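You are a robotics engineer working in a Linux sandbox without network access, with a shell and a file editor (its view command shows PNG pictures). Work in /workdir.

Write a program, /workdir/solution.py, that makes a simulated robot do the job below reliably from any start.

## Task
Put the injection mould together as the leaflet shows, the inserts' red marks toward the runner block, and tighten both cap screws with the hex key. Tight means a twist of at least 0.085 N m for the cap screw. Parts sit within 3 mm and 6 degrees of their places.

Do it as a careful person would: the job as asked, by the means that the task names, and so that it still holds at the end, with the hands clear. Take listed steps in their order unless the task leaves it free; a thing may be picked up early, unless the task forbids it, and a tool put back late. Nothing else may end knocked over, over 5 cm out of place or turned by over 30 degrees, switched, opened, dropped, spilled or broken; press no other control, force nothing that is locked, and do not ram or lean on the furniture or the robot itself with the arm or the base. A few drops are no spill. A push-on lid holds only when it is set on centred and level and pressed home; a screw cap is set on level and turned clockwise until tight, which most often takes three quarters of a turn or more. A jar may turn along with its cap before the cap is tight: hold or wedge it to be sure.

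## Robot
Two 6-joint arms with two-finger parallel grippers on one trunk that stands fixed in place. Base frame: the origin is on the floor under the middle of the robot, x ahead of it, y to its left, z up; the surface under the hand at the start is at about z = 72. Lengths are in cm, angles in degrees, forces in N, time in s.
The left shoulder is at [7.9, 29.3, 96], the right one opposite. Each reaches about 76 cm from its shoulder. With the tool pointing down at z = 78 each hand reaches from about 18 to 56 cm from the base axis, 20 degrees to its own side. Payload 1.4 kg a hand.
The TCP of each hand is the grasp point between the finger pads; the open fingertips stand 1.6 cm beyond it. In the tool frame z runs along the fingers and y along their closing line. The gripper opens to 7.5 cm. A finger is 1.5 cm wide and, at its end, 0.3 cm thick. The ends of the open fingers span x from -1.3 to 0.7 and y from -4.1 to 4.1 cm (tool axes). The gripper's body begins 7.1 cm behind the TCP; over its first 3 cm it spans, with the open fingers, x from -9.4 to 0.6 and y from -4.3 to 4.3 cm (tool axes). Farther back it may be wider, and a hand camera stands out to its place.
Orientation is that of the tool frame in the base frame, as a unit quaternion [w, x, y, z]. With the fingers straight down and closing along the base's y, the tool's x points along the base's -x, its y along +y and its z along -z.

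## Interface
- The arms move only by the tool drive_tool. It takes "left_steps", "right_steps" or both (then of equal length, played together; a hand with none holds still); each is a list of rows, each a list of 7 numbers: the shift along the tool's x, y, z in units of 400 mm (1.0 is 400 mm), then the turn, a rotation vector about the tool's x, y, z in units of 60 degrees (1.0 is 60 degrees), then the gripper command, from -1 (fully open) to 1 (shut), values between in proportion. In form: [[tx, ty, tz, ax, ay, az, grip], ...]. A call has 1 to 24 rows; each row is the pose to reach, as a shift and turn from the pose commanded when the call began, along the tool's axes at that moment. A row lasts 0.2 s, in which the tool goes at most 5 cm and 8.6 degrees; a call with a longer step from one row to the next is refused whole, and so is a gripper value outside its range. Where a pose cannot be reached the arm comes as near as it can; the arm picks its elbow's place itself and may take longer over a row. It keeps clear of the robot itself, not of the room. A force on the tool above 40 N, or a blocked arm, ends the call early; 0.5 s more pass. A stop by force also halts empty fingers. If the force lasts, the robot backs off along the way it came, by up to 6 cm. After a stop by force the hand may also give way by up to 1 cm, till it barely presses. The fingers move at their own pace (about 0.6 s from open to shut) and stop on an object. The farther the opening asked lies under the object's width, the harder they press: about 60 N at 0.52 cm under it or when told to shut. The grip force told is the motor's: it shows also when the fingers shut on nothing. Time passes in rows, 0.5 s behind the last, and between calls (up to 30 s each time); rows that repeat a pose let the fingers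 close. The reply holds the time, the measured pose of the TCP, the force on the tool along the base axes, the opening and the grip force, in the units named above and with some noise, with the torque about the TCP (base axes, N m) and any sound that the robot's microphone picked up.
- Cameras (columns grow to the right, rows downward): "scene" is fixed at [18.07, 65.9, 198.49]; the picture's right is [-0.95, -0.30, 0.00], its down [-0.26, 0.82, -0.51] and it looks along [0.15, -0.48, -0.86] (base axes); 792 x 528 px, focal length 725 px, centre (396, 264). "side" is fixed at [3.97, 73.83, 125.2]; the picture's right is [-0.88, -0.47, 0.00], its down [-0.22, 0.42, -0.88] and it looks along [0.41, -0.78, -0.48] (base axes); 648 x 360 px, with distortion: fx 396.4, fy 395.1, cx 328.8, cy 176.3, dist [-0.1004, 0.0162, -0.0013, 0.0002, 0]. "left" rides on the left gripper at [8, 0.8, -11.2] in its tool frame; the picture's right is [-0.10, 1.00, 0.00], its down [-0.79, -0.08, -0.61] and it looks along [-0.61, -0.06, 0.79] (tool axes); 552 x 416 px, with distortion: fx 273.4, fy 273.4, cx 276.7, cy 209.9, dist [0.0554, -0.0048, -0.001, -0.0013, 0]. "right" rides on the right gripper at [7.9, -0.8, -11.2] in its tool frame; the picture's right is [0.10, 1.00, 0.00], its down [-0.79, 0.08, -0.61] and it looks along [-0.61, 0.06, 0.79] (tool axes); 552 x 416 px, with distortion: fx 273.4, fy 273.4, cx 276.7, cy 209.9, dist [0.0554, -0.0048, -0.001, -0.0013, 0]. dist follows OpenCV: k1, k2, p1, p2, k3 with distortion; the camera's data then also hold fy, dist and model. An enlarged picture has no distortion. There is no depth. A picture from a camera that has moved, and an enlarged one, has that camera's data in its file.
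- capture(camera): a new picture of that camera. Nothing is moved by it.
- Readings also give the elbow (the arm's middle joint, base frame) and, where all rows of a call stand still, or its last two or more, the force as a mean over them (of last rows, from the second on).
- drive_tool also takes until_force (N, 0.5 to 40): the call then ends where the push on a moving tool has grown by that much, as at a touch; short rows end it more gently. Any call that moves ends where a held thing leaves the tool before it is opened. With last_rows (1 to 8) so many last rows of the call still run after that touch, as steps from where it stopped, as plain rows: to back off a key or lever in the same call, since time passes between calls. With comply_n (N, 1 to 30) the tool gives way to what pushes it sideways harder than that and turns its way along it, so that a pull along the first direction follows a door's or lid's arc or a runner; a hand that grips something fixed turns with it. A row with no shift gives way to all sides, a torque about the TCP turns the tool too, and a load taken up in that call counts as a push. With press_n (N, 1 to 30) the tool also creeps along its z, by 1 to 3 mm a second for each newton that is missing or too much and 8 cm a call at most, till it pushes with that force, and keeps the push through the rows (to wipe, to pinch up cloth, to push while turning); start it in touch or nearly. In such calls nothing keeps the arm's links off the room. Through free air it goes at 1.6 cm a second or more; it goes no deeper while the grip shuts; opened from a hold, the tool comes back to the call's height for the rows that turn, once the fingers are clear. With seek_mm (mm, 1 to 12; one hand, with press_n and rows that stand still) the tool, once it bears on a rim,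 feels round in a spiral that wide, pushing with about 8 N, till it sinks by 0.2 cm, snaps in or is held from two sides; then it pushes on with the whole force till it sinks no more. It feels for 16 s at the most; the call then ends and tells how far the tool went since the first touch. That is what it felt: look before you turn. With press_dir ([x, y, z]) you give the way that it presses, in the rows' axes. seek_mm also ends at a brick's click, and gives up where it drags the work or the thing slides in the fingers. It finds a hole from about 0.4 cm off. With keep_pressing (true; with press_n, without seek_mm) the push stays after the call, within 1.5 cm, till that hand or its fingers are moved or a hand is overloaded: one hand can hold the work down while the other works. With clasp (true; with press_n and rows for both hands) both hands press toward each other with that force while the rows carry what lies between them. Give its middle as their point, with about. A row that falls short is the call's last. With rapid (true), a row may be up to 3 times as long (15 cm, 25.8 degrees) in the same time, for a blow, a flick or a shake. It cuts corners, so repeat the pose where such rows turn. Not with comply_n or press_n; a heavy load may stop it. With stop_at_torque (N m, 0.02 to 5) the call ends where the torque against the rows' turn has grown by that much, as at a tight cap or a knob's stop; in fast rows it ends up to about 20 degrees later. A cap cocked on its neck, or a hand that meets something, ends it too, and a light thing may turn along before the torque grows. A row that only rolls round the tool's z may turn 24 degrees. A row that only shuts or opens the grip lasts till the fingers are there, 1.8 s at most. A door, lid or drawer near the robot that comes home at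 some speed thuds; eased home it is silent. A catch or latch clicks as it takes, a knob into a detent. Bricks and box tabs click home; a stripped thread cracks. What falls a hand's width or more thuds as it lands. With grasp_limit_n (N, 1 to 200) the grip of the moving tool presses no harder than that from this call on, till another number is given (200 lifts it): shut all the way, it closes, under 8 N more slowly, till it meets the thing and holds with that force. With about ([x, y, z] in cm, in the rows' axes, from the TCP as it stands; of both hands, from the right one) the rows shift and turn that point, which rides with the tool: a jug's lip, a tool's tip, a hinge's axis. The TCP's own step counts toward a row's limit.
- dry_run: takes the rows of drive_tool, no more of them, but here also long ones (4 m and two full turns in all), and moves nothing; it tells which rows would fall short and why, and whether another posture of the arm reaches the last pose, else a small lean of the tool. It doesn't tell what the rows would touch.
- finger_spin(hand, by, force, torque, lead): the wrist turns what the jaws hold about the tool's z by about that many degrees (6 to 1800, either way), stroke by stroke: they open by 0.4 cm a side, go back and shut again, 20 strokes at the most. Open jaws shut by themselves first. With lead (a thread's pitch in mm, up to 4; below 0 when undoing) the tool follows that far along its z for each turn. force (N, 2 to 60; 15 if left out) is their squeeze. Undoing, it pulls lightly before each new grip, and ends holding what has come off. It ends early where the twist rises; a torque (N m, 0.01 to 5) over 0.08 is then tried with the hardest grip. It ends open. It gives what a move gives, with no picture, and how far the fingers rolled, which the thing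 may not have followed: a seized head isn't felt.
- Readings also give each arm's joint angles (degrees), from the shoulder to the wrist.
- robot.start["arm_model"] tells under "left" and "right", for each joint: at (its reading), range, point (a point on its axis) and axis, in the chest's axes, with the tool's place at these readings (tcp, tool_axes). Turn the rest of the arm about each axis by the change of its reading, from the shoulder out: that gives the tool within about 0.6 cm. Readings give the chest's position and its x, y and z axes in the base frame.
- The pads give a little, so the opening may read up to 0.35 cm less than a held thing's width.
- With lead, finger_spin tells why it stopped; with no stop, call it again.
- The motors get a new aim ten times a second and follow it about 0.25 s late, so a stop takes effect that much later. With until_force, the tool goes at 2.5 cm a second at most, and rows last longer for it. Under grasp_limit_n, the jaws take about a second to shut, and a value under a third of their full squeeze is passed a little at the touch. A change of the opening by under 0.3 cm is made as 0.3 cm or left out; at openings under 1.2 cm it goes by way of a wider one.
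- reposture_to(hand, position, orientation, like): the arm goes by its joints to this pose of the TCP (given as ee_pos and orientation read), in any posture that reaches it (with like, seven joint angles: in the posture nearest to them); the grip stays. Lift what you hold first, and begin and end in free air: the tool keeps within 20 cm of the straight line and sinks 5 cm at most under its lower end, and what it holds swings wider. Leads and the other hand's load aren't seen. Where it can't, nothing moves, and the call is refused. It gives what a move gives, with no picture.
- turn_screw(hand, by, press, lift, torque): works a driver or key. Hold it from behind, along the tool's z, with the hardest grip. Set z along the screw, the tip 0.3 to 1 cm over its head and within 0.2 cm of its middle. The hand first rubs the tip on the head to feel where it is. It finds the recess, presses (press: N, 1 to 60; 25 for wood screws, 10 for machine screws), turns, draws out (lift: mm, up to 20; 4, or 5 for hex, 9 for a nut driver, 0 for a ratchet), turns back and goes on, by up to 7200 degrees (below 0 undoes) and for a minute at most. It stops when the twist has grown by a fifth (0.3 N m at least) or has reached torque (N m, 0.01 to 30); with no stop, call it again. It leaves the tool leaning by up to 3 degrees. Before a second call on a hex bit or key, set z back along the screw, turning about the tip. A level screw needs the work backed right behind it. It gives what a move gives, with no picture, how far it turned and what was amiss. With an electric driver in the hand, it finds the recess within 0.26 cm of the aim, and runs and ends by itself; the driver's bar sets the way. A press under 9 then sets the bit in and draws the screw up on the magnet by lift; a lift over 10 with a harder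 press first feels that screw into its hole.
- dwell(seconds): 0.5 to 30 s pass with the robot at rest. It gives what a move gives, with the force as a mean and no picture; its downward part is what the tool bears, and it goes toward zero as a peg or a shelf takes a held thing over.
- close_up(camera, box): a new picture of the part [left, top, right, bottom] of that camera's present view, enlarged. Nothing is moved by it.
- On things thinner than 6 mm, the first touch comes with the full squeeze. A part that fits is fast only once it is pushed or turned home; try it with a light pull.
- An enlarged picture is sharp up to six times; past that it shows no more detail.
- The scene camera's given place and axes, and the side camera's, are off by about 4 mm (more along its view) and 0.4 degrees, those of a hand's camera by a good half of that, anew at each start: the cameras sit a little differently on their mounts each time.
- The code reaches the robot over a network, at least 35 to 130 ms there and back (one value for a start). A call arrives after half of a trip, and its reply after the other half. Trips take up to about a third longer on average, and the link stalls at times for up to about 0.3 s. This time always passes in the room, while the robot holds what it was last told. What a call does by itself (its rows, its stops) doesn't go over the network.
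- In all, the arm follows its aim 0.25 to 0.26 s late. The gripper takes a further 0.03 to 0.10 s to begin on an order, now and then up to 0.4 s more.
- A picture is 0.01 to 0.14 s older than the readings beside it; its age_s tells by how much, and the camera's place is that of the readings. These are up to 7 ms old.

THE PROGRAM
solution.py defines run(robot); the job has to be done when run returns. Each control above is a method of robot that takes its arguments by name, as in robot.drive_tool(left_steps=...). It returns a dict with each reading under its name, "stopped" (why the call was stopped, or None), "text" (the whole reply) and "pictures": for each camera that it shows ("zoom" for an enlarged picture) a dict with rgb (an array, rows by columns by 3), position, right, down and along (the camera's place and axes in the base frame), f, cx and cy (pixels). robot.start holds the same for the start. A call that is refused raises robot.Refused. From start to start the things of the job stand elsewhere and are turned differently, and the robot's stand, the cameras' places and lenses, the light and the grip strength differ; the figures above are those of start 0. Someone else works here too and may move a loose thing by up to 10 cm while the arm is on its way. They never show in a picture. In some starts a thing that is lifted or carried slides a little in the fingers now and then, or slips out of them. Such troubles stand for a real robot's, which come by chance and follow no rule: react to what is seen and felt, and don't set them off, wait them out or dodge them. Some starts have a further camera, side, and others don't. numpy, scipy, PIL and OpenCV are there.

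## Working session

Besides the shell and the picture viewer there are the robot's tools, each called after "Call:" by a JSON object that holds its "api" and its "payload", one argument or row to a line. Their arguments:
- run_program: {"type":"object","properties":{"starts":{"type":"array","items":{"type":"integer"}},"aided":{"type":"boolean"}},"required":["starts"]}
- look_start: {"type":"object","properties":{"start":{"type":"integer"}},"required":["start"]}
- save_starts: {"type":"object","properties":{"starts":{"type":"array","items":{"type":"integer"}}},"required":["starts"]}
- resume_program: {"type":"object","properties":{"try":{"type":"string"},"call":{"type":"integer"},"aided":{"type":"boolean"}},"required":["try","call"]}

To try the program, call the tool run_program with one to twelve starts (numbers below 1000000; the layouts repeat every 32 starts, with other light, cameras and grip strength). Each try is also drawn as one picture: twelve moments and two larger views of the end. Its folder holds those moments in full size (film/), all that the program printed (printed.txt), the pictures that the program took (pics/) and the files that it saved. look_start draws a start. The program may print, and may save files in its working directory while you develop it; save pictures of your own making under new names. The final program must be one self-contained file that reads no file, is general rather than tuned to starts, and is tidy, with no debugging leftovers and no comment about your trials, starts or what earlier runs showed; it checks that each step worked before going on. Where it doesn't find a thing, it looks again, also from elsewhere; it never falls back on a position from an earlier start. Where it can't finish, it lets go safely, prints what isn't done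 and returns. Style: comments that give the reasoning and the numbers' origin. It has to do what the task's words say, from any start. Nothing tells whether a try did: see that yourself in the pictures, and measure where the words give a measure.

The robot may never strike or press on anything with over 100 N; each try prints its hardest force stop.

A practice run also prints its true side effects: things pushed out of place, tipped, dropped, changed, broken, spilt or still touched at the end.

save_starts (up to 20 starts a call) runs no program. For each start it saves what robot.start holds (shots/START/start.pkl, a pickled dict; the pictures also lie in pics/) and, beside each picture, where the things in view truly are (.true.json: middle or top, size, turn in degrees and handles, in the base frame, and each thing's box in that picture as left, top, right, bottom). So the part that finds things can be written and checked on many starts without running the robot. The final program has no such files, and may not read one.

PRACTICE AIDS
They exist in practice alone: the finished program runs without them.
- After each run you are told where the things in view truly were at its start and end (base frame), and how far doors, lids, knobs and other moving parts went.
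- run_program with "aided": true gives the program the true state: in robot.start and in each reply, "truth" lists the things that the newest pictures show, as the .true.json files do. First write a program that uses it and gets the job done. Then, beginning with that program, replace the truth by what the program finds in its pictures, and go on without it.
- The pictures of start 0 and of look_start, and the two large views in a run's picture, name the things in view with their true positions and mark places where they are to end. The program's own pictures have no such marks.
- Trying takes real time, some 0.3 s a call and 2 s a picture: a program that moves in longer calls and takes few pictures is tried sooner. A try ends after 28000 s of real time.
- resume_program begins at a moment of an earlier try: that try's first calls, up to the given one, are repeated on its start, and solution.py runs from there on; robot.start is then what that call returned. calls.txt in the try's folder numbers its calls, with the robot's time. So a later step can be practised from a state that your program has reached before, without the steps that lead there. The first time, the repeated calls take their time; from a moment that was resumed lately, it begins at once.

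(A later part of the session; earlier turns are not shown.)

```bash
cd /workdir && cat src/30_vision.py src/40_arm.py
```

```text
# ---------------------------------------------------------------- fitting shapes to a picture

class View:
    """A picture with its lens and the camera's pose T (x right, y down, z along the view)."""

    def __init__(self, picture, T=None):
        self.rgb = np.ascontiguousarray(picture["rgb"])
        self.height, self.width = self.rgb.shape[:2]
        self.f = np.array([picture["f"], picture.get("fy", picture["f"])], float)
        self.centre = np.array([picture["cx"], picture["cy"]], float) - 0.5   # to pixel indices
        self.dist = np.array(picture.get("dist", [0] * 5), float)
        self.T = given_pose(picture) if T is None else T
        self.smooth = cv2.GaussianBlur(self.rgb.astype(np.float32), (0, 0), 0.7)
        grey = self.rgb[::2].mean(2, dtype=np.float32)
        self.grain = 0.3 + 0.6 * float(np.median(np.abs(grey[:, 2:] - grey[:, :-2])))
        self.hiders = []       # bodies that ride with the camera, posed in its axes

    def pixels(self, local):
        x, y = (local[:, :2] / np.maximum(local[:, 2:], 0.5)).T
        k1, k2, p1, p2, _ = self.dist
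        r2 = x * x + y * y
        gain = 1 + np.minimum(r2, 3) * (k1 + k2 * np.minimum(r2, 3))
        return np.c_[x * gain + 2 * p1 * x * y + p2 * (r2 + 2 * x * x),
                     y * gain + p1 * (r2 + 2 * y * y) + 2 * p2 * x * y] * self.f + self.centre

    def project(self, points):
        return self.pixels(at(inv(self.T), np.atleast_2d(points)))

    def inside(self, uv, border=0):
        return ((uv > border) & (uv < np.array([self.width, self.height]) - 1 - border)).all(-1)

    def rays(self, uv):
        K = np.array([[self.f[0], 0, self.centre[0]], [0, self.f[1], self.centre[1]], [0, 0, 1]])
        flat = cv2.undistortPoints(np.asarray(uv, float).reshape(-1, 1, 2), K, self.dist).reshape(-1, 2)
        return unit(np.c_[flat, np.ones(len(flat))] @ self.T[:3, :3].T)

    def on_level(self, uv, z):
        """Where the rays through these pixels meet the level z."""
        rays = self.rays(uv)
        return self.T[:3, 3] + rays * ((z - self.T[2, 3]) / np.minimum(rays[:, 2], -0.02))[:, None]

    def scale(self, point):
        """Pixels per cm at a point."""
        return self.f[0] / max(at(inv(self.T), point)[2], 1.0)

    def hidden(self, points, bodies, own=None):
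        """Which points are hidden behind bodies, or behind what rides with the camera."""
        hidden = np.zeros(len(points), bool)
        placed = [(b, b.T) for b in bodies] + [(b, self.T @ b.T) for b in self.hiders]
        rays = unit(points - self.T[:3, 3])
        for body, T in placed:
            margin = -0.025 if body is own else body.margin
            back = inv(T)
            for solid in body.shape.solids:
                centre = at(T, solid.centre) - self.T[:3, 3]
                near = ~hidden & (centre @ centre - (rays @ centre) ** 2 < (solid.radius + abs(margin)) ** 2)
                if near.any():
                    hidden[near] = solid.hides(at(back, points[near]), at(back, self.T[:3, 3]), margin)
        return hidden

    def sample(self, uv, image=None):
        uv = uv.astype(np.float32)
        return cv2.remap(self.smooth if image is None else image, uv[..., 0], uv[..., 1],
                         cv2.INTER_LINEAR, borderMode=cv2.BORDER_REPLICATE)


def given_pose(picture):
    axes = np.array([picture["right"], picture["down"], picture["along"]], float).T
    u, _, vt = np.linalg.svd(axes)
    return pose(u @ vt, picture["position"])


class Outline:
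    """The edge points of one body that a view shows, some four pixels apart."""

    def __init__(self, view, body, others, most=450):
        self.view, self.body, self.swell = view, body, 0.0
        self.edges = body.shape.seen_from(at(inv(body.T), view.T[:3, 3]))
        self.locate()
        keep = view.inside(self.uv, 3) & (self.local[:, 2] > 1)
        self.spacing = spacing = max(4.0, self.length[keep].sum() / (1.5 * most))
        travelled = np.floor(np.cumsum(np.where(keep, np.minimum(self.length, spacing), 0)) / spacing)
        keep &= np.diff(travelled, prepend=-1) > 0
        self.edges = self.edges[keep]
        if len(self.edges):
            self.edges = self.edges[~view.hidden(at(body.T, self.edges[:, :3]), [body] + others, body)]
        self.locate()
        if len(self.edges) and body.shape.black:
            behind = view.T[:3, 3] + 100 * view.rays(self.uv + self.normal * (1 + 0.03 * view.scale(body.T[:3, 3])))
            self.edges = self.edges[~view.hidden(behind, [body], body)]
            self.locate()

    def locate(self):
        view, E = self.view, self.edges
        self.T = inv(view.T) @ self.body.T
        self.local = at(self.T, E[:, :3])
        self.uv = view.pixels(self.local)
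        along = (view.pixels(self.local + 0.01 * E[:, 3:6] @ self.T[:3, :3].T) - self.uv) * 100
        out = view.pixels(self.local + 0.01 * E[:, 6:9] @ self.T[:3, :3].T) - self.uv
        self.length = np.linalg.norm(along, axis=1) * E[:, 10]
        self.along = unit(along)
        self.normal = np.c_[self.along[:, 1], -self.along[:, 0]]
        self.normal *= np.where((self.normal * out).sum(1) < 0, -1, 1)[:, None]
        self.origin, self.direction = self.uv, self.normal

    def search(self, reach):
        """Finds the picture's edges across each point, to a fraction of a pixel."""
        self.locate()
        steps = np.arange(-reach - 2, reach + 3)
        grid = self.uv[:, None] + steps[:, None] * self.normal[:, None]
        profile = sum(self.view.sample(grid + k * self.along[:, None]) for k in (-1.3, 0, 1.3)) / 3
        slope = (profile[:, 2:] - profile[:, :-2]) / 2
        size = np.sqrt((slope ** 2).mean(2))
        left, mid, right = size[:, :-2], size[:, 1:-1], size[:, 2:]
        self.offsets = steps[2:-2] + 0.5 * (left - right) / np.minimum(left - 2 * mid + right, -1e-6)
        # Shadows and reflections change slowly; a true edge stands out of the grain
        # and is a few per cent of the brightness at least.
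        floor = 0.8 * self.view.grain + 0.012 * profile[:, 2:-2].mean(2)
        self.strength = np.where((mid >= left) & (mid > right), np.clip(1 - floor / (mid + 1e-6), 0, 1), 0)
        self.strength *= np.where(slope[:, 1:-1, 1] * self.edges[:, 9:10] < -0.6 * mid, 0.1, 1)

    def residuals(self, width):
        """Distance (pixels) of each point to its likeliest edge, and the trust in it."""
        self.T = inv(self.view.T) @ self.body.T
        self.local = at(self.T, self.edges[:, :3])
        moved = ((self.view.pixels(self.local) - self.origin) * self.direction).sum(1)
        gaps = self.offsets - moved[:, None] - self.swell
        trust = self.strength / (1 + (gaps / width) ** 2) ** 2
        best = (np.arange(len(gaps)), trust.argmax(1))
        return gaps[best], trust[best]

    def slopes(self):
        """How a twist of the camera, and one of the body, moves each point across its edge."""
        x, y, z = self.local.T
        nx, ny = (self.direction * self.view.f).T
        g = np.c_[nx / z, ny / z, -(nx * x + ny * y) / z ** 2]
        own = g @ self.T[:3, :3]
        return -np.c_[g, np.cross(self.local, g) * RAD], np.c_[own, np.cross(self.edges[:, :3], own) * RAD]


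def edge_response(view, level):
    """The picture's slopes at 1 / level of its size, each cut to a length of about one."""
    small = cv2.resize(view.smooth, None, fx=1 / level, fy=1 / level, interpolation=cv2.INTER_AREA)
    small = cv2.GaussianBlur(np.log(small + 25), (0, 0), 0.8)
    gx, gy = (cv2.Sobel(small, cv2.CV_32F, *d, scale=1 / 8) for d in ((1, 0), (0, 1)))
    channel = (gx * gx + gy * gy).argmax(2)[..., None]
    g = np.dstack([np.take_along_axis(d, channel, 2) for d in (gx, gy)])
    return g / (np.linalg.norm(g, axis=2, keepdims=True) + 0.03)


def best_shift(view, outlines, reach, response=None):
    """The shift in the picture, up to reach pixels, that lays the outlines best on
    its edges, and the mean response there."""
    level = int(np.clip(round(reach / 12), 1, 4))
    response = edge_response(view, level) if response is None else response
    every = max(1, sum(len(o.uv) for o in outlines) // 250)
    uv, normal, shade = (np.concatenate(v)[::every] for v in zip(*[(o.uv, o.normal, o.edges[:, 9]) for o in outlines]))
    if len(uv) < 6:
        return np.zeros(2), 0.0
    n = int(reach / level) + 1
    padded = np.pad(response, ((n + 1, n + 1), (n + 1, n + 1), (0, 0)))
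    total = np.zeros((2 * n + 1, 2 * n + 1), np.float32)
    for (u, v), direction, sign in zip(np.round((uv + 0.5) / level + 0.5).astype(int), normal.astype(np.float32), shade):
        across = padded[v:v + 2 * n + 1, u:u + 2 * n + 1] @ direction
        total += (np.abs(across) if sign == 0 else np.maximum(across * sign, 0)) ** 2
    grid = np.arange(-n, n + 1)
    v, u = np.unravel_index((total * (1 - 0.12 * np.add.outer(grid ** 2, grid ** 2) / n ** 2)).argmax(), total.shape)
    return np.array([u - n, v - n], float) * level, float(total[v, u]) / len(uv)


def fit(views, bodies, mover, expected, tie, others=(), reach=8):
    """Moves the mover (the one view, or the one body) till the bodies' edges lie on the pictures'.
    Tie is the inverse covariance of its expected pose; others only hide things. Returns what
    the pictures alone say of that pose, as an inverse covariance."""
    for distance in [d for d in (reach, reach // 2) if d > 4] + [4, 3]:
        if distance in (reach, 4):
            outlines = [Outline(v, b, [o for o in list(bodies) + list(others) if o is not b]) for v in views for b in bodies]
            outlines = [o for o in outlines if len(o.edges)]
        for outline in outlines:
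            outline.search(distance)
        for width in np.geomspace(0.7 * distance, max(0.8, 0.25 * distance), 4):
            H, g = np.zeros((6, 6)), -tie @ twist(inv(expected) @ mover.T)
            for outline in outlines:
                gaps, trust = outline.residuals(width)
                J = outline.slopes()[0 if mover is outline.view else 1]
                # Neighbours along an edge err together: each counts as a pixel off.
                trust = trust / max(1.0, 0.5 * width) ** 2
                # Light and a shape's small errors move all its edges outward or inward alike. That is taken
                # out, or a pin that looks 0.1 mm too thick would seem 2 mm too near.
                share = trust / (trust.sum() + (0.25 + 0.006 * outline.view.scale(outline.body.T[:3, 3])) ** -2)
                gaps = gaps + outline.swell
                outline.swell = share @ gaps
                trusted = (J - share @ J).T * trust
                H += trusted @ J
                g += trusted @ gaps
            mover.T = mover.T @ from_twist(np.linalg.solve(H + tie, g))
    for body in bodies:
        body.seen, body.match, body.length = 0, 0.0, 0.0
    for outline in outlines:
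        gaps, trust = outline.residuals(3.0)
        outline.good = (np.abs(gaps) < 1.3) & (trust > 0.25)
        outline.body.seen, outline.body.match = len(gaps), float(outline.good.mean())
        outline.body.length = len(gaps) * outline.spacing / outline.view.scale(outline.body.T[:3, 3])
    for view in views:
        view.outlines = [o for o in outlines if o.view is view]
    return H


def align(view, bodies, covariance, others, camera=False):
    """Fits the camera (with camera=True) to bodies of known place, or else the one body
    given, from a guess that is uncertain by this covariance. Returns the number of edge
    points that found their edge, their share, and what the picture tells of the camera."""
    mover = view if camera else bodies[0]
    outlines = [Outline(view, b, [o for o in bodies + others if o is not b]) for b in bodies]
    outlines = [o for o in outlines if len(o.edges)]
    if sum(len(o.edges) for o in outlines) < 10:
        return 0, 0.0, None
    J = np.concatenate([o.slopes()[0 if camera else 1] for o in outlines])
    reach = 4 + 2.5 * np.sqrt(((J @ covariance) * J).sum(1).max())     # pixels, two and a half sigmas
    expected, tie = mover.T, np.linalg.inv(covariance)
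    if reach > 10:
        gaps = np.concatenate([o.normal for o in outlines]) @ best_shift(view, outlines, min(reach, 140))[0]
        mover.T = expected @ from_twist(np.linalg.solve(J.T @ J / 20 + tie, J.T @ gaps / 20))
    information = fit([view], bodies, mover, expected, tie, others, int(min(reach, 14)))
    good = sum(b.seen * b.match for b in bodies)
    return good, good / max(1, sum(b.seen for b in bodies)), information
# ---------------------------------------------------------------- one arm

# The chain of robot.start["arm_model"] in closed form. Joints: 0 turns the shoulder,
# 1 and 2 lift upper arm and forearm, 3 and 4 pitch and yaw the wrist, 5 rolls the hand.
UPPER_ARM, FOREARM, FOREARM_RISE, WRIST_DROP = 26.4, 24.5, 6.0, 7.4
TCP_FROM_WRIST = pose(DOWN, (-4.4, 0, -16.63))
JOINT_AXES = (2, 1, 1, 1, 0, 2)
LOWEST = np.array([-120, -60, 19, -86, -86, -116.0])    # the elbow is straight at 14
HIGHEST = np.array([120, 110, 170, 86, 86, 116.0])

# Measured joint by joint. Friction keeps a sliding joint so many degrees behind its aim, and
# more for each N m that it bears; a load that the motors don't know of bends it by SOFTNESS.
FRICTION, FRICTION_PER_LOAD = np.array([0.5, 0.63, 1.1, 1.5, 1.15, 1.05]), np.array([0, 0.15, 0, 0.34, 0.85, 0])
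SOFTNESS = np.array([0.7, 0.7, 0.55, 4.4, 3.5, 5.7])
ARM_WEIGHTS = [(2, (8, 0, 4), 10), (3, (2, 0, -4), 4), (6, (-3, 0, -12), 9)]     # link, place on it, N
# A joint at rest is moved finely by a jerk of one row: it goes JERK_GAIN of what that exceeds JERK_FLOOR by.
JERK_FLOOR = np.array([[0.7, 3.0, 1.4, 1.8, 1.35, 1.3], [0.7, 2.2, 1.4, 1.55, 1.35, 1.3]])    # backward, forward
JERK_GAIN = np.array([0.3, 0.35, 0.5, 0.35, 0.3, 0.35])
ROW_UNITS = np.array([40, 40, 40, 60, 60, 60.0])
# What the arm's fitted errors leave unexplained (cm, degrees), and the way over which it changes.
LOCAL_ERROR, LOCAL_RANGE = np.array([0.12] * 3 + [0.25] * 3), 25.0


def links(side, q):
    """The frames of the six links and of the tool, in the base frame."""
    offsets = [(6, 30 * side, 96), (2, 0, 0), (0, 0, UPPER_ARM), (FOREARM, 0, FOREARM_RISE), (0, 0, -WRIST_DROP), (0, 0, 0)]
    frames = [np.eye(4)]
    for axis, angle, offset in zip(JOINT_AXES, q - (0, 0, 90, 90, 0, 0), offsets):
        frames.append(frames[-1] @ pose(rot(angle * np.eye(3)[axis]), offset))
    return frames[1:] + [frames[-1] @ TCP_FROM_WRIST]


def joints_for(side, T):
    """The joint angles, elbow up, for tool poses in the base frame. Out of reach, the elbow is at its limit."""
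    wrist = T @ inv(TCP_FROM_WRIST)
    R, (x, y, z) = wrist[..., :3, :3], np.moveaxis(wrist[..., :3, 3] - (6, 30 * side, 96), -1, 0)
    swivel = np.arctan2(y, x)
    c, s = np.cos(swivel)[..., None], np.sin(swivel)[..., None]
    ahead, across = c * R[..., 0, :] + s * R[..., 1, :], c * R[..., 1, :] - s * R[..., 0, :]
    pitch = np.arctan2(ahead[..., 2], R[..., 2, 2])
    x, z = np.hypot(x, y) - 2 + WRIST_DROP * np.sin(pitch), z + WRIST_DROP * np.cos(pitch)
    forearm = np.hypot(FOREARM, FOREARM_RISE)
    c = (x * x + z * z - UPPER_ARM ** 2 - forearm ** 2) / (2 * UPPER_ARM * forearm)
    straight = np.arctan2(FOREARM_RISE, FOREARM)
    bend = np.clip(np.arccos(np.clip(c, -1, 1)), LOWEST[2] * RAD - straight, HIGHEST[2] * RAD - straight)
    lift = np.arctan2(x, z) - np.arctan2(forearm * np.sin(bend), UPPER_ARM + forearm * c)
    elbow = bend + straight
    return np.stack([swivel, lift, elbow, pitch + np.pi - lift - elbow, np.arcsin(np.clip(-across[..., 2], -1, 1)),
                     np.arctan2(across[..., 0], across[..., 1])], -1) / RAD


def leeway(q):
    """Degrees to the nearest joint's limit, below 0 where a pose is out of reach."""
    return np.minimum(q - LOWEST, HIGHEST - q).min(-1) - 0.01


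def slopes(function, size):
    """How each of a function's arguments twists the pose that it returns."""
    back = inv(function(np.zeros(size)))
    return np.array([twist(back @ function(step)) / 0.01 for step in 0.01 * np.eye(size)]).T


class Arm:
    """Drives one arm, and keeps track of where its tool truly is in the station's frame.

    The motors' readings are some degrees off. A Kalman filter, fed by the hand's camera,
    holds the robot's place at the station, an offset for each joint, and a local remainder.
    """

    def __init__(self, robot, name):
        self.robot, self.name, self.side = robot, name, 1 if name == "left" else -1
        self.parked = np.array([25.0 * self.side, -5, 115, 65, 0, 0])     # drawn in at its own side, 15 cm over the table
        self.read(robot.start)
        self.lens = robot.start["pictures"][name]
        self.mount = inv(self.flange(self.q)) @ given_pose(self.lens)
        self.base, self.offsets, self.local = np.eye(4), np.zeros(6), np.zeros(6)
        self.doubt = np.diag(np.r_[2, 2, 0.4, 0.6, 0.6, 1.5, 1, 1.5, 2, 3, 3, 3.5, LOCAL_ERROR] ** 2)
        self.seen_at, self.unrest = self.q, 0.0             # play and flex change at every move
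        self.aim, self.grip = None, -1.0
        self.floor = JERK_FLOOR.copy()                      # learnt in use
        self.held, self.held_width = None, 0.0
        self.grasp = self.gripped = None                    # the held part's pose in the tool's frame, now and at first

    # ---- where the arm is

    def read(self, reply):
        self.reply = reply
        angles, side = reply[self.name + "_joint angles"], self.side
        q = np.array([-side * angles[0], angles[1], angles[3], angles[4], side * (angles[5] - 90), side * angles[6]])
        # The angles come in tenths of a degree; the TCP's reading is finer.
        T = self.flange(q)
        J = T[:3, :3] @ slopes(lambda d: self.flange(q + d), 6)[:3]
        gap = np.array(reply[self.name + "_ee_pos"]) - T[:3, 3]
        self.q = q + J.T @ np.linalg.solve(J @ J.T + 0.15 * np.eye(3), gap)
        self.opening = reply[self.name + "_opening"]

    def flange(self, q):
        """The tool's pose as the robot reckons it."""
        return links(self.side, q)[-1]

    def tool(self, q=None, change=np.zeros(18)):
        """The tool's true pose, now or at other readings."""
        q = self.q if q is None else q
        shoulder = shift(6, 30 * self.side, 96)
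        base = self.base @ shoulder @ from_twist(change[:6]) @ inv(shoulder)
        return base @ self.flange(q + self.offsets + change[6:12]) @ from_twist(self.local + change[12:])

    def joints(self, T):
        """The readings at which the tool truly is at T (one pose or many)."""
        return joints_for(self.side, inv(self.base) @ T @ inv(from_twist(self.local))) - self.offsets

    def camera(self):
        return self.tool() @ self.mount

    def camera_doubt(self):
        """The covariance of the camera's pose, and how the filter's state moves that pose."""
        moved = twist(inv(self.flange(self.seen_at)) @ self.flange(self.q))
        fade = np.exp(-(norm(moved[:3]) + 0.25 * norm(moved[3:])) / LOCAL_RANGE - self.unrest)
        self.seen_at, self.unrest = self.q, 0.01
        self.local = self.local * fade
        scale = np.r_[np.ones(12), np.full(6, fade)]
        self.doubt = self.doubt * np.outer(scale, scale)
        self.doubt[12:, 12:] += np.diag(LOCAL_ERROR ** 2) * (1 - fade ** 2)
        H = slopes(lambda change: self.tool(change=change) @ self.mount, 18)
        return H @ self.doubt @ H.T, H

    def correct(self, seen, information, covariance, H):
        """Takes in a camera pose that was fitted with this covariance as its tie."""
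        gain = self.doubt @ H.T @ np.linalg.inv(covariance)
        change = gain @ twist(inv(self.camera()) @ seen)
        after = np.linalg.inv(np.linalg.inv(covariance) + information / 2)
        self.doubt = self.doubt - gain @ (covariance - after) @ gain.T
        shoulder = shift(6, 30 * self.side, 96)
        self.base = self.base @ shoulder @ from_twist(change[:6]) @ inv(shoulder)
        self.offsets = self.offsets + change[6:12]
        self.local = twist(inv(self.base @ self.flange(self.q + self.offsets)) @ seen @ inv(self.mount))

    # ---- driving

    def call(self, control, **arguments):
        try:
            return getattr(self.robot, control)(**arguments)
        except self.robot.Refused as refusal:
            raise Setback(f"the robot refused {control}: {refusal}") from None

    def relax(self):
        """Sets the aim to where the arm stands. Rows count from the aim, so it has to be known.
        Where that is refused, it is taken to be about there already, as it is after a stop."""
        T, self.aim, self.unrest = self.flange(self.q), self.q, self.unrest + 1
        x, y, z, w = Rotation.from_matrix(T[:3, :3]).as_quat().tolist()
        with suppress(Setback):
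            self.read(self.call("reposture_to", hand=self.name, position=T[:3, 3].tolist(), orientation=[w, x, y, z],
                                like=self.reply[self.name + "_joint angles"]))

    def loads(self, q):
        """The torques (N m) that the arm's own weight, and what it holds, put on the joints."""
        frames = links(self.side, q + self.offsets)

        def torques(link, place, weight):
            point = at(frames[link], place)
            return np.array([-weight * np.cross(F[:3, axis], point - F[:3, 3])[2] / 100 * (joint <= link)
                             for joint, (F, axis) in enumerate(zip(frames, JOINT_AXES))])
        held = torques(6, at(self.grasp, self.held.kind.middle), self.held.kind.weight) if self.held else 0
        return sum(torques(*w) for w in ARM_WEIGHTS), held

    def friction(self):
        return FRICTION + FRICTION_PER_LOAD * np.abs(sum(self.loads(self.q)))

    def sag(self, q):
        """How far the joints give: the motors carry all but a twentieth of the arm, and nothing of its load."""
        own, held = self.loads(q)
        return SOFTNESS * (own / 20 + held)

    def drive(self, aims, **options):
        """Plays joint aims, a row each, or more where a step is too long. False if it was stopped."""
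        if self.aim is None:
            self.relax()
        limit = (3 if options.get("rapid") else 1) * np.array([4.7, 8.2])
        rows = [self.aim]
        self.unrest += 0.15 if options.get("rapid") else 0.6
        for aim in aims:
            aim = np.clip(aim - self.sag(aim), LOWEST - 1.5, HIGHEST + 1.5)
            step = twist(inv(self.flange(rows[-1])) @ self.flange(aim))
            parts = int(max(norm(step[:3]) / limit[0], norm(step[3:]) / limit[1])) + 1
            rows += list(np.linspace(rows[-1], aim, parts + 1)[1:])
        for k in range(1, len(rows), 24):
            back = inv(self.flange(self.aim))
            steps = [[*(twist(back @ self.flange(q)) / ROW_UNITS).tolist(), self.grip] for q in rows[k:k + 24]]
            self.read(self.call("drive_tool", **{self.name + "_steps": steps}, **options))
            self.aim = None if self.reply["stopped"] else rows[k:k + 24][-1]
            if self.held is not None and self.opening < self.held_width - 0.25:
                part, self.held = self.held, None
                part.T = self.tool() @ self.grasp
                raise Setback(f"the {part.kind.name} has slipped out of the fingers")
            if self.aim is None:
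                return False
        return True

    def follow(self, path, **options):
        """Goes along a path of joint angles, each joint's aim ahead by its friction."""
        path = np.array([self.q] + list(path))
        way = np.sign(np.diff(path, axis=0)) * (np.abs(path - path[0]).max(0) > 0.1)
        aims = path[1:] + way * self.friction()
        return self.drive([*aims, aims[-1], path[-1]], **options)

    def arrive(self, path, within):
        """Follows a path, and makes sure that the hand got to within so many cm of its end."""
        if not self.follow(path):
            raise Setback(f"the {self.name} arm was stopped: {self.reply['stopped']}")
        if norm(self.tool()[:3, 3] - self.tool(path[-1])[:3, 3]) > within:
            self.drive([self.q])
            raise Setback(f"the {self.name} arm is caught on something")

    def line(self, T, step):
        """Joint angles along the straight line to T, a step (cm) apart."""
        begin = self.tool()
        change = twist(inv(begin) @ T)
        n = int(max(norm(change[:3]), norm(change[3:]) / 4) / step) + 1
        poses = np.array([begin @ from_twist(change * k / n) for k in range(1, n + 1)])
        return np.clip(self.joints(poses), LOWEST, HIGHEST)

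    def jerk(self, change):
        """Moves the joints by about so much, and learns from how far they went."""
        before, way = self.q, np.sign(change) * (np.abs(change) > 0.015)
        floor = ((change > 0).astype(int), range(6))
        wanted = np.minimum(np.abs(change), 0.5)
        self.drive([before + way * (self.floor[floor] + wanted / JERK_GAIN), before + way * wanted], rapid=True)
        went = (self.q - before) * way
        short = (wanted - went) / JERK_GAIN + 0.15 * (went < 0.02)
        self.floor[floor] += 0.35 * np.clip(short, -0.7, 0.7) * np.abs(way)
        self.floor += 0.03 * (JERK_FLOOR - self.floor)

    def sweep(self, point):
        """How each joint moves a point of the tool (cm a degree), and turns the tool about the upright."""
        T = self.tool()
        J = slopes(lambda d: self.tool(self.q + d) @ shift(point), 6)
        return np.r_[T[:3, :3] @ J[:3], [T[2, :3] @ J[3:]]]

    def miss(self, T, point):
        """How far a point of the tool is from its place at T, and how far the tool is turned."""
        now = self.tool()
        return np.r_[at(T, point) - at(now, point), rotvec(T[:3, :3] @ now[:3, :3].T)[2]]

    def nudge(self, miss, sweep, within):
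        """One jerk of the wrist against a miss (two ways and a turn), unless that is within the tolerance."""
        tolerance = np.array(within)[[0, 0, 1]]
        miss, J = miss / tolerance, sweep[:, 3:] / tolerance[:, None]
        if max(norm(miss[:2]), abs(miss[2])) < 1:
            return False
        change = np.linalg.solve(J.T @ J + weights(2, 2, 2), J.T @ miss)
        self.jerk(np.r_[0, 0, 0, change * (np.abs(change) * np.linalg.norm(J, axis=0) > 0.35)])
        return True

    def set_grip(self, opening, **options):
        self.grip = float(np.clip(1 - opening / 3.75, -1, 1))
        return self.drive([self.q], **options)

    # ---- looking

    def picture(self, points=None, border=1.0):
        """A picture of the hand's camera, enlarged round some points if they are given."""
        if points is None:
            picture = self.call("capture", camera=self.name)["pictures"][self.name]
        else:
            whole = View(self.lens, self.camera())
            uv, size = whole.project(points), np.array([whole.width, whole.height])
            extent = uv.max(0) - uv.min(0) + 2 * border * whole.scale(np.mean(points, 0))
            half = size / 2 * np.clip((extent / size).max(), 1 / 6, 1)
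            middle = np.clip((uv.max(0) + uv.min(0)) / 2, half, size - half)
            corners = np.r_[middle - half, middle + half].round().astype(int).tolist()
            picture = self.call("close_up", camera=self.name, box=corners)["pictures"]["zoom"]
        view = View(picture, self.camera())
        view.hiders = [Body(hand_shape(round(self.opening, 1)), inv(self.mount), margin=0.12)]
        return view
```

```bash
cd /workdir && cat src/45_room.py src/47_plan.py src/50_bench.py
```

```text
# ---------------------------------------------------------------- keeping clear

# What stands round the station, in its frame and a little enlarged: the trolley's tray
# that overhangs the table, the leaflet on its stand, and the wall.
FURNITURE = [box((7, 90), (50.5, 110), (33, 42)), box((10, 90), (58, 110), (-5, 42)),
             Solid([(x, y, z) for y in (-27, 25) for x, z in ((22.5, -1), (35.5, 27), (50, 27), (50, -1))]),
             box(span(90), (-90, -59.2), (-5, 90))]
# The beam that carries the arms, and the mast on it, in the base frame.
TRUNK = [box((-7, 16.6), span(43), (80, 86)), box((-7, 6), span(6), (86, 170))]
# Balls that cover the arm: the link, the place on it, and the radius.
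ARM_BALLS = ([(1, (0, 0, z), 4.5) for z in (19, 26.4)] + [(2, (x, 0, 6), 3.8) for x in (4, 9, 14, 19)]
             + [(3, (0, 0, 0), 4.2), (3, (6, 0, -WRIST_DROP), 3.8), (4, (0, 0, 0), 3.5), (5, (0, 0, -4), 3.3)])


@functools.lru_cache(None)
def hand_points(opening, side):
    """Points on the hand, each with the room that it needs: more far from the fingertips,
    since an error in the hand's lean shows there."""
    rim = np.array([(0.6, -6.1, 2.9), (0.6, -3.5, 1.75), (0.6, -1.13, 0.77), (0.6, 1.6, 0.3), (-0.5, 1.6, 0.3), (-1.4, 0.7, 0.45),
                    (-3.05, -1.7, 0.9), (-5.1, -3.5, 1.2), (-7, -4.5, 1.2), (-9.4, -5.1, 1.0)])
    rim = np.r_[rim, (rim[1:] + rim[:-1]) / 2]
    points = [(x, way * (opening / 2 + t), z) for x, z, thickness in rim for t in (0, thickness) for way in (-1, 1)]
    points += itertools.product((-9.4, -6, -2.5, 0.6), (-5, -2.5, 0, 2.5, 5), (-7,))
    points += itertools.product((-9.4, 0.6), (-5, 5), (-10,))
    points = np.array(points)
    room = 0.04 * np.linalg.norm(points - (0, 0, 1.6), axis=1)
    camera = [(8.3, 0.8 * side, -11.5, 1.9), (5, 0.5 * side, -11.5, 0.9)]
    return np.r_[np.c_[points, room], camera]


def arm_balls(arm, q):
    frames = links(arm.side, q + arm.offsets)
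    return np.array([[*at(arm.base, at(frames[link], place)), radius] for link, place, radius in ARM_BALLS])


class Surroundings:
    """All that one arm, with what it holds, has to keep clear of. Alone, it counts on the other arm's making way."""

    def __init__(self, bench, arm, ignore=None, alone=False):
        self.arm = arm
        other = bench.other(arm)
        parts = [p for p in bench.parts if p.T is not None and p is not ignore and p is not arm.held]
        self.ground = Crowd([(s, np.eye(4)) for s in bench.mat.shape.solids])
        self.things = Crowd([(s, b.T) for b in [bench.racks, bench.bolster] + parts for s in b.shape.solids]
                            + [(s, np.eye(4)) for s in FURNITURE] + [(s, arm.base) for s in TRUNK])
        self.small = np.concatenate([p.points() for p in parts] + [at(bench.racks.T, bench.racks.shape.edges[::12, :3])])
        q = other.parked if alone else other.q
        hand = at(other.tool(q), [(-4.4, 0, -7), (0, 0, -1), (8, 0, -11)])
        self.balls = np.r_[arm_balls(other, q), np.c_[hand, (7, 5, 3)]]

    def room(self, q, opening, load=True):
        """How far (cm) the arm at these readings is from the ground, and from all else."""
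        arm, opening = self.arm, round(opening, 1)
        T, hand = arm.tool(q), hand_points(opening, arm.side)
        balls = np.r_[np.c_[at(T, hand[:, :3]), hand[:, 3]], arm_balls(arm, q) + (0, 0, 0, 0.5)]
        if load and arm.held is not None:
            balls = np.r_[balls, np.pad(at(T @ arm.grasp, arm.held.kind.points), ((0, 0), (0, 1)))]
        centres, radii = balls[:, :3], balls[:, 3]
        near = at(inv(T), self.small[np.linalg.norm(self.small - T[:3, 3], axis=1) < 14])
        room = [(self.things.clearance(centres) - radii).min(),
                (np.linalg.norm(centres[::3, None] - self.balls[:, :3], axis=2) - radii[::3, None] - self.balls[:, 3]).min() - 3]
        room += [s.clearance(near).min() for s in hand_shape(opening).solids if len(near)]
        return (self.ground.clearance(centres) - radii).min(), min(room)

    def passable(self, a, b, margin=1.6):
        """Whether the straight way between two sets of joint angles is free. The margin covers the
        lag and play of a moving arm; where an end is tighter, the way may not be tighter still."""
        n = int(np.abs((b - a) * (1, 1, 0.8, 0.5, 0.4, 0.25)).sum() / 2) + 2
        way = np.linspace(a, b, n + 1)
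        for k in sorted(range(1, n), key=lambda k: -(k & -k)):      # coarse to fine
            if min(self.room(way[k], self.arm.opening)) < min(margin, 0.3 * min(k, n - k)):
                return False
        return True

    def route(self, goal):
        """Joint angles to pass through on the way to the goal, or None."""
        arm = self.arm
        if self.passable(arm.q, goal):
            return [goal]
        ways = [[arm.joints(shift(0, 0, rise) @ arm.tool(q)) for q in (arm.q, goal)] for rise in (3, 6, 10, 15)]
        chance = np.random.default_rng(0)
        for size in np.linspace(0.3, 2, 150):
            # Drawing the upper arm back both lifts the hand and brings it in.
            change = size * chance.normal((0, -12, 3, 0, 0, 0), (6, 10, 10, 12, 6, 12))
            ways.append([arm.q + change, goal + change] if chance.random() < 0.6 else [(arm.q + goal) / 2 + 1.5 * change])
        for way in ways:
            way = [q for q in way if leeway(q) > 0 and min(self.room(q, arm.opening)) > 1.6]
            if way and all(self.passable(a, b) for a, b in zip([arm.q] + way, way + [goal])):
                return way + [goal]
        return None
# ---------------------------------------------------------------- which hand, which grasp, and where to change it

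HOVER = 3.5        # the hand comes down and goes up over this height, straight
CARRY_COST = 6     # of one more picking up and setting down, against the costs below


# Where the hand can't come square to a part, it may come askew: the closing jaws turn the part, or the soft wrist gives.
SKEW_COST = 15
SKEWS = ([pose(rot(7 * way), 0.2 * Z) for way in circle(1.0, n=4)] + [turn(angle * Z) for angle in (-15, 15)])


class Move:
    """One carry: the part's pose at either end is turned so that the grasp fits it as it is.
    The hand takes the part as if that lay at `seems`."""

    def __init__(self, arm, grasp, begin, end, opening, last, seems=None):
        self.arm, self.grasp, self.begin, self.end, self.opening, self.last = arm, grasp, begin, end, opening, last
        self.approach = grasp.G if seems is None else inv(begin) @ seems @ grasp.G


def pose_costs(arm, T):
    """Favours an upright hand with level jaws, and joints well inside their ranges."""
    lean = np.arccos(np.clip(-T[..., 2, 2], -1, 1)) / RAD
    sideways = np.arcsin(np.clip(T[..., 2, 1], -1, 1)) / RAD
    q = arm.joints(T)
    spare = np.minimum(leeway(q), leeway(arm.joints(shift(0, 0, HOVER) @ T)))
    cost = (lean / 35) ** 2 + (sideways / 14) ** 2 + 3 * np.clip(1 - spare / 14, 0, 1) ** 2 + 0.3 * (q[..., 5] / 90) ** 2
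    cost += (np.maximum(52 - q[..., 2], 0) / 9) ** 2     # a nearly straight elbow swings far for a small step
    lowest = (T[..., 2, :] @ np.array([(-9.4, 0, -5.1, 1), (9.5, 0, -10, 1)]).T).min(-1) - 5 * np.abs(T[..., 2, 1])
    return np.where((spare > 2) & (lean < 62) & (np.abs(sideways) < 24) & (lowest > TABLE), cost, NEVER)


def hand_room(around, T, width):
    """The widest useful opening for taking or leaving a part at this tool pose, and the cost of being cramped."""
    heights = [around.arm.joints(shift(0, 0, rise) @ T) for rise in (0, HOVER / 2, HOVER)]
    best, shut = (NEVER, None), around.room(heights[0], width, load=False)
    for spare, cost in ((1.8, 0), (1.2, 0.5), (0.7, 1.5)):
        opening = min(width + spare, 7.5)
        ground, room = np.min([around.room(q, opening, load=False) for q in heights] + [shut], 0)
        if ground > -0.35 and room > 0.02:      # a fingertip that meets the table only makes the grip shallower
            best = min(best, (cost + 4 * max(0.0, 1 - room / 0.5) + 60 * max(0.0, -0.15 - ground), opening), key=lambda b: b[0])
            if room > 0.5 and ground > -0.15:
                break
    return best


def stopovers(bench, part, count=4):
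    """Poses on the mat for laying a part down: clear of all else, and handy for the arms."""
    things = Crowd([(s, b.T) for b in [bench.racks, bench.bolster] + bench.lying_about(part) for s in b.shape.solids])
    grid = np.array([(x, y, 0.3) for x in np.arange(-13, 14) for y in np.arange(-39, 40)])
    edge = np.minimum(np.minimum(grid[:, 0] - MAT_X[0], MAT_X[1] - grid[:, 0]), MAT_Y[1] - np.abs(grid[:, 1]))
    room = np.minimum(things.clearance(grid), edge + 1) - min(part.kind.radius, 4)
    ahead = at(inv(bench.arms[0].base), grid)
    far = np.max([np.hypot(ahead[:, 0] - 6, ahead[:, 1] - 30 * side) for side in (1, -1)], 0)
    score = np.minimum(room, 4.5) - 0.25 * np.maximum(far - 46, 0) - 0.5 * np.maximum(29 - ahead[:, 0], 0)
    score[room < 1] = -NEVER
    spots = []
    while len(spots) < count and score.max() > -NEVER:
        spots.append(grid[score.argmax()] * (1, 1, 0))
        score[np.linalg.norm(grid - spots[-1], axis=1) < 7] = -NEVER
    poses = [shift(spot) @ S @ rest for spot, rest in itertools.product(spots, part.kind.rests)
             for S in about_axis(1 if part.kind.round and abs(rest[2, 2]) > 0.9 else 12)]
    return [T for T in poses if things.clearance(at(T, part.kind.skin)).min() > 1]


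def plan_moves(bench, part, goal, shunned=()):
    """The cheapest carries, four at most, that take the part to the goal; None if there are none.
    Reach is tested for all poses at once, room only for those that a plan would use."""
    kind = part.kind
    begins = [part.T] + [shift(part.middle()) @ skew @ shift(-part.middle()) @ part.T for skew in SKEWS]
    stops, end = begins + [goal] + stopovers(bench, part), len(begins)
    ways = list(itertools.product(bench.arms, kind.grasps))
    poses = np.array(stops)[:, None] @ kind.turns                    # stop, turn
    cost = np.stack([pose_costs(arm, poses @ grasp.G) + grasp.cost / 2 for arm, grasp in ways], 1)
    if kind is not KEY:
        cost[end] += np.array([grasp.mould for _, grasp in ways])[:, None]
    cost[end, :, poses[end, :, 2, 2] * goal[2, 2] < 0] = NEVER
    cost[:end] += 3 * np.array([list(shunned).count(way) for way in ways])[:, None]
    cost[1:end] += SKEW_COST
    around = {arm: Surroundings(bench, arm, ignore=part, alone=True) for arm in bench.arms}
    openings = {}
    for _ in range(1500):
        best = cost.min(2)                                           # stop, way
        reached, came = np.where(np.arange(len(stops)) < end, 0, np.inf), {}
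        for _ in range(4):
            leaving = reached[:, None] + best
            arriving = leaving.min(0) + best + CARRY_COST
            for stop in np.flatnonzero(arriving.min(1) < reached - 1e-6):
                way = arriving[stop].argmin()
                came[stop] = (leaving[:, way].argmin(), way)
            reached = np.minimum(reached, arriving.min(1))
        if reached[end] >= NEVER:
            return None
        chain, stop = [], end
        while stop >= end:
            before, way = came[stop]
            chain.insert(0, [(s, way, cost[s, way].argmin()) for s in (before, stop)])
            stop = before
        untested = [key for ends in chain for key in ends if key not in openings]
        if not untested:
            return [Move(*ways[a[1]], poses[a[0] * (a[0] >= end), a[2]], poses[b[0], b[2]], (openings[a], openings[b]),
                         b[0] == end, poses[a[0], a[2]]) for a, b in chain]
        for key in untested:
            arm, grasp = ways[key[1]]
            cramped, openings[key] = hand_room(around[arm], poses[key[0], key[2]] @ grasp.G, grasp.width)
            cost[key] += cramped
    return None
# ---------------------------------------------------------------- the bench

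PADS = np.array([0, 0, 1.1])       # where the fingers hold things, in the tool's frame
# How a held part may lie off the pose in which it was gripped, about the pads: it can't move along the closing line.
HELD_FAST, SLIPPED = spread(0.06, 0.03, 0.04, 0.5, 1.2, 0.6), spread(0.25, 0.04, 0.3, 1, 7, 1.5)


class Bench:
    def __init__(self, robot):
        self.robot = robot
        self.arms = [Arm(robot, "left"), Arm(robot, "right")]
        self.mat, self.racks, self.bolster = (Body(s(), np.eye(4)) for s in (mat_shape, racks_shape, bolster_shape))
        self.fixtures, self.mat.margin = [self.mat, self.racks, self.bolster], -0.15
        self.parts = [Part(kind) for kind in PARTS]
        self.chance = np.random.default_rng(0)
        for arm in self.arms:       # a first guess, till the station has been found: in the middle of the arms' reach
            arm.base = shift(-44, 14, -72.8)

    def other(self, arm):
        return self.arms[arm is self.arms[0]]

    def lying_about(self, *but):
        held = [arm.held for arm in self.arms]
        return [p for p in self.parts if p.T is not None and p not in held and p not in but]

    # ---- moving

    def travel(self, arm, q):
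        way = Surroundings(self, arm).route(q) if leeway(q) > 0 else None
        if way is None:
            raise Setback(f"no free way for the {arm.name} arm")
        path = [arm.q]
        for corner in way:
            # Rows of about 3 cm or 7 degrees; a rest at each corner keeps the lagging arm from cutting it.
            n = int(np.abs((corner - path[-1]) / (4, 4, 5, 6, 6, 7)).max()) + 1
            ease = np.linspace(0, 1, n + 3)[1:]
            path += list(path[-1] + np.outer(ease - 0.1 * np.sin(2 * np.pi * ease), corner - path[-1]))
        arm.arrive(path[1:], 2.5)

    def go(self, arm, T):
        self.park(self.other(arm))
        self.travel(arm, arm.joints(T))

    def park(self, arm):
        if np.abs(arm.q - arm.parked).max() > 5:
            self.travel(arm, arm.parked)

    # ---- seeing

    def missing(self):
        return [p for p in self.parts if p.T is None]

    def measure_mount(self, arm):
        """The camera sits some millimetres off its given place; the fingertips show where."""
        arm.set_grip(3.2)
        fingers = Body(hand_shape(round(arm.opening, 2)), np.eye(4))
        view = arm.picture(at(arm.tool(), [(0.6, -2.4, 1.6), (0.6, 2.4, 1.6), (0.6, 0, -2.5)]), 0.6)
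        view.T, view.hiders = arm.mount, []
        found = align(view, [fingers], spread(0.25, 0.25, 0.35, 0.2, 0.2, 0.2), [], camera=True)[1] > 0.7
        if found:
            arm.mount = view.T
        return found

    def look(self, arm, points=None, border=1.0):
        """Takes a picture, and sets the arm's pose right by what it shows of the station."""
        covariance, H = arm.camera_doubt()
        view = arm.picture(points, border)
        if arm.held is not None:
            view.hiders.append(Body(arm.held.shape, inv(arm.mount) @ arm.grasp, margin=0.15))
        # A scrap of the mat's edge in an enlarged picture would mislead more than it tells.
        marks = self.fixtures[points is not None:] + [p for p in self.lying_about() if p.fitted and not p.kind.round]
        good, share, information = align(view, marks, covariance, self.lying_about(*marks), camera=True)
        view.located = good > 20 and share > 0.45
        if view.located:
            arm.correct(view.T, information, covariance, H)
        view.T = arm.camera()
        return view

    def track(self, view, part, doubt):
        """Sets a part's pose right from a picture. False, and no change, if it isn't about there."""
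        before = part.T
        good, share, information = align(view, [part], doubt, self.fixtures + self.lying_about(part))
        if good < 12 or share < 0.5:
            part.T = before
            return False
        part.doubt = np.linalg.inv(np.linalg.inv(doubt) + information / 2)
        return True

    def measure_grasp(self, arm, view):
        """Sets the held part's pose in the hand right. False if it isn't seen there any more."""
        part, view.hiders = arm.held, view.hiders[:1]
        fits = []
        for doubt in (HELD_FAST, SLIPPED):
            part.T = arm.tool() @ arm.gripped
            if self.track(view, part, carried(doubt, inv(arm.gripped) @ shift(PADS))):
                fits.append((part.match - 0.12 * (doubt is SLIPPED), doubt is SLIPPED, part.T))
            if part.match > 0.75 or part.seen < 70:
                break
        if fits:
            _, slipped, part.T = max(fits, key=lambda f: f[0])
            arm.grasp = inv(arm.tool()) @ part.T
            if slipped:
                arm.gripped = arm.grasp
        part.T = arm.tool() @ arm.grasp
        return bool(fits)
```

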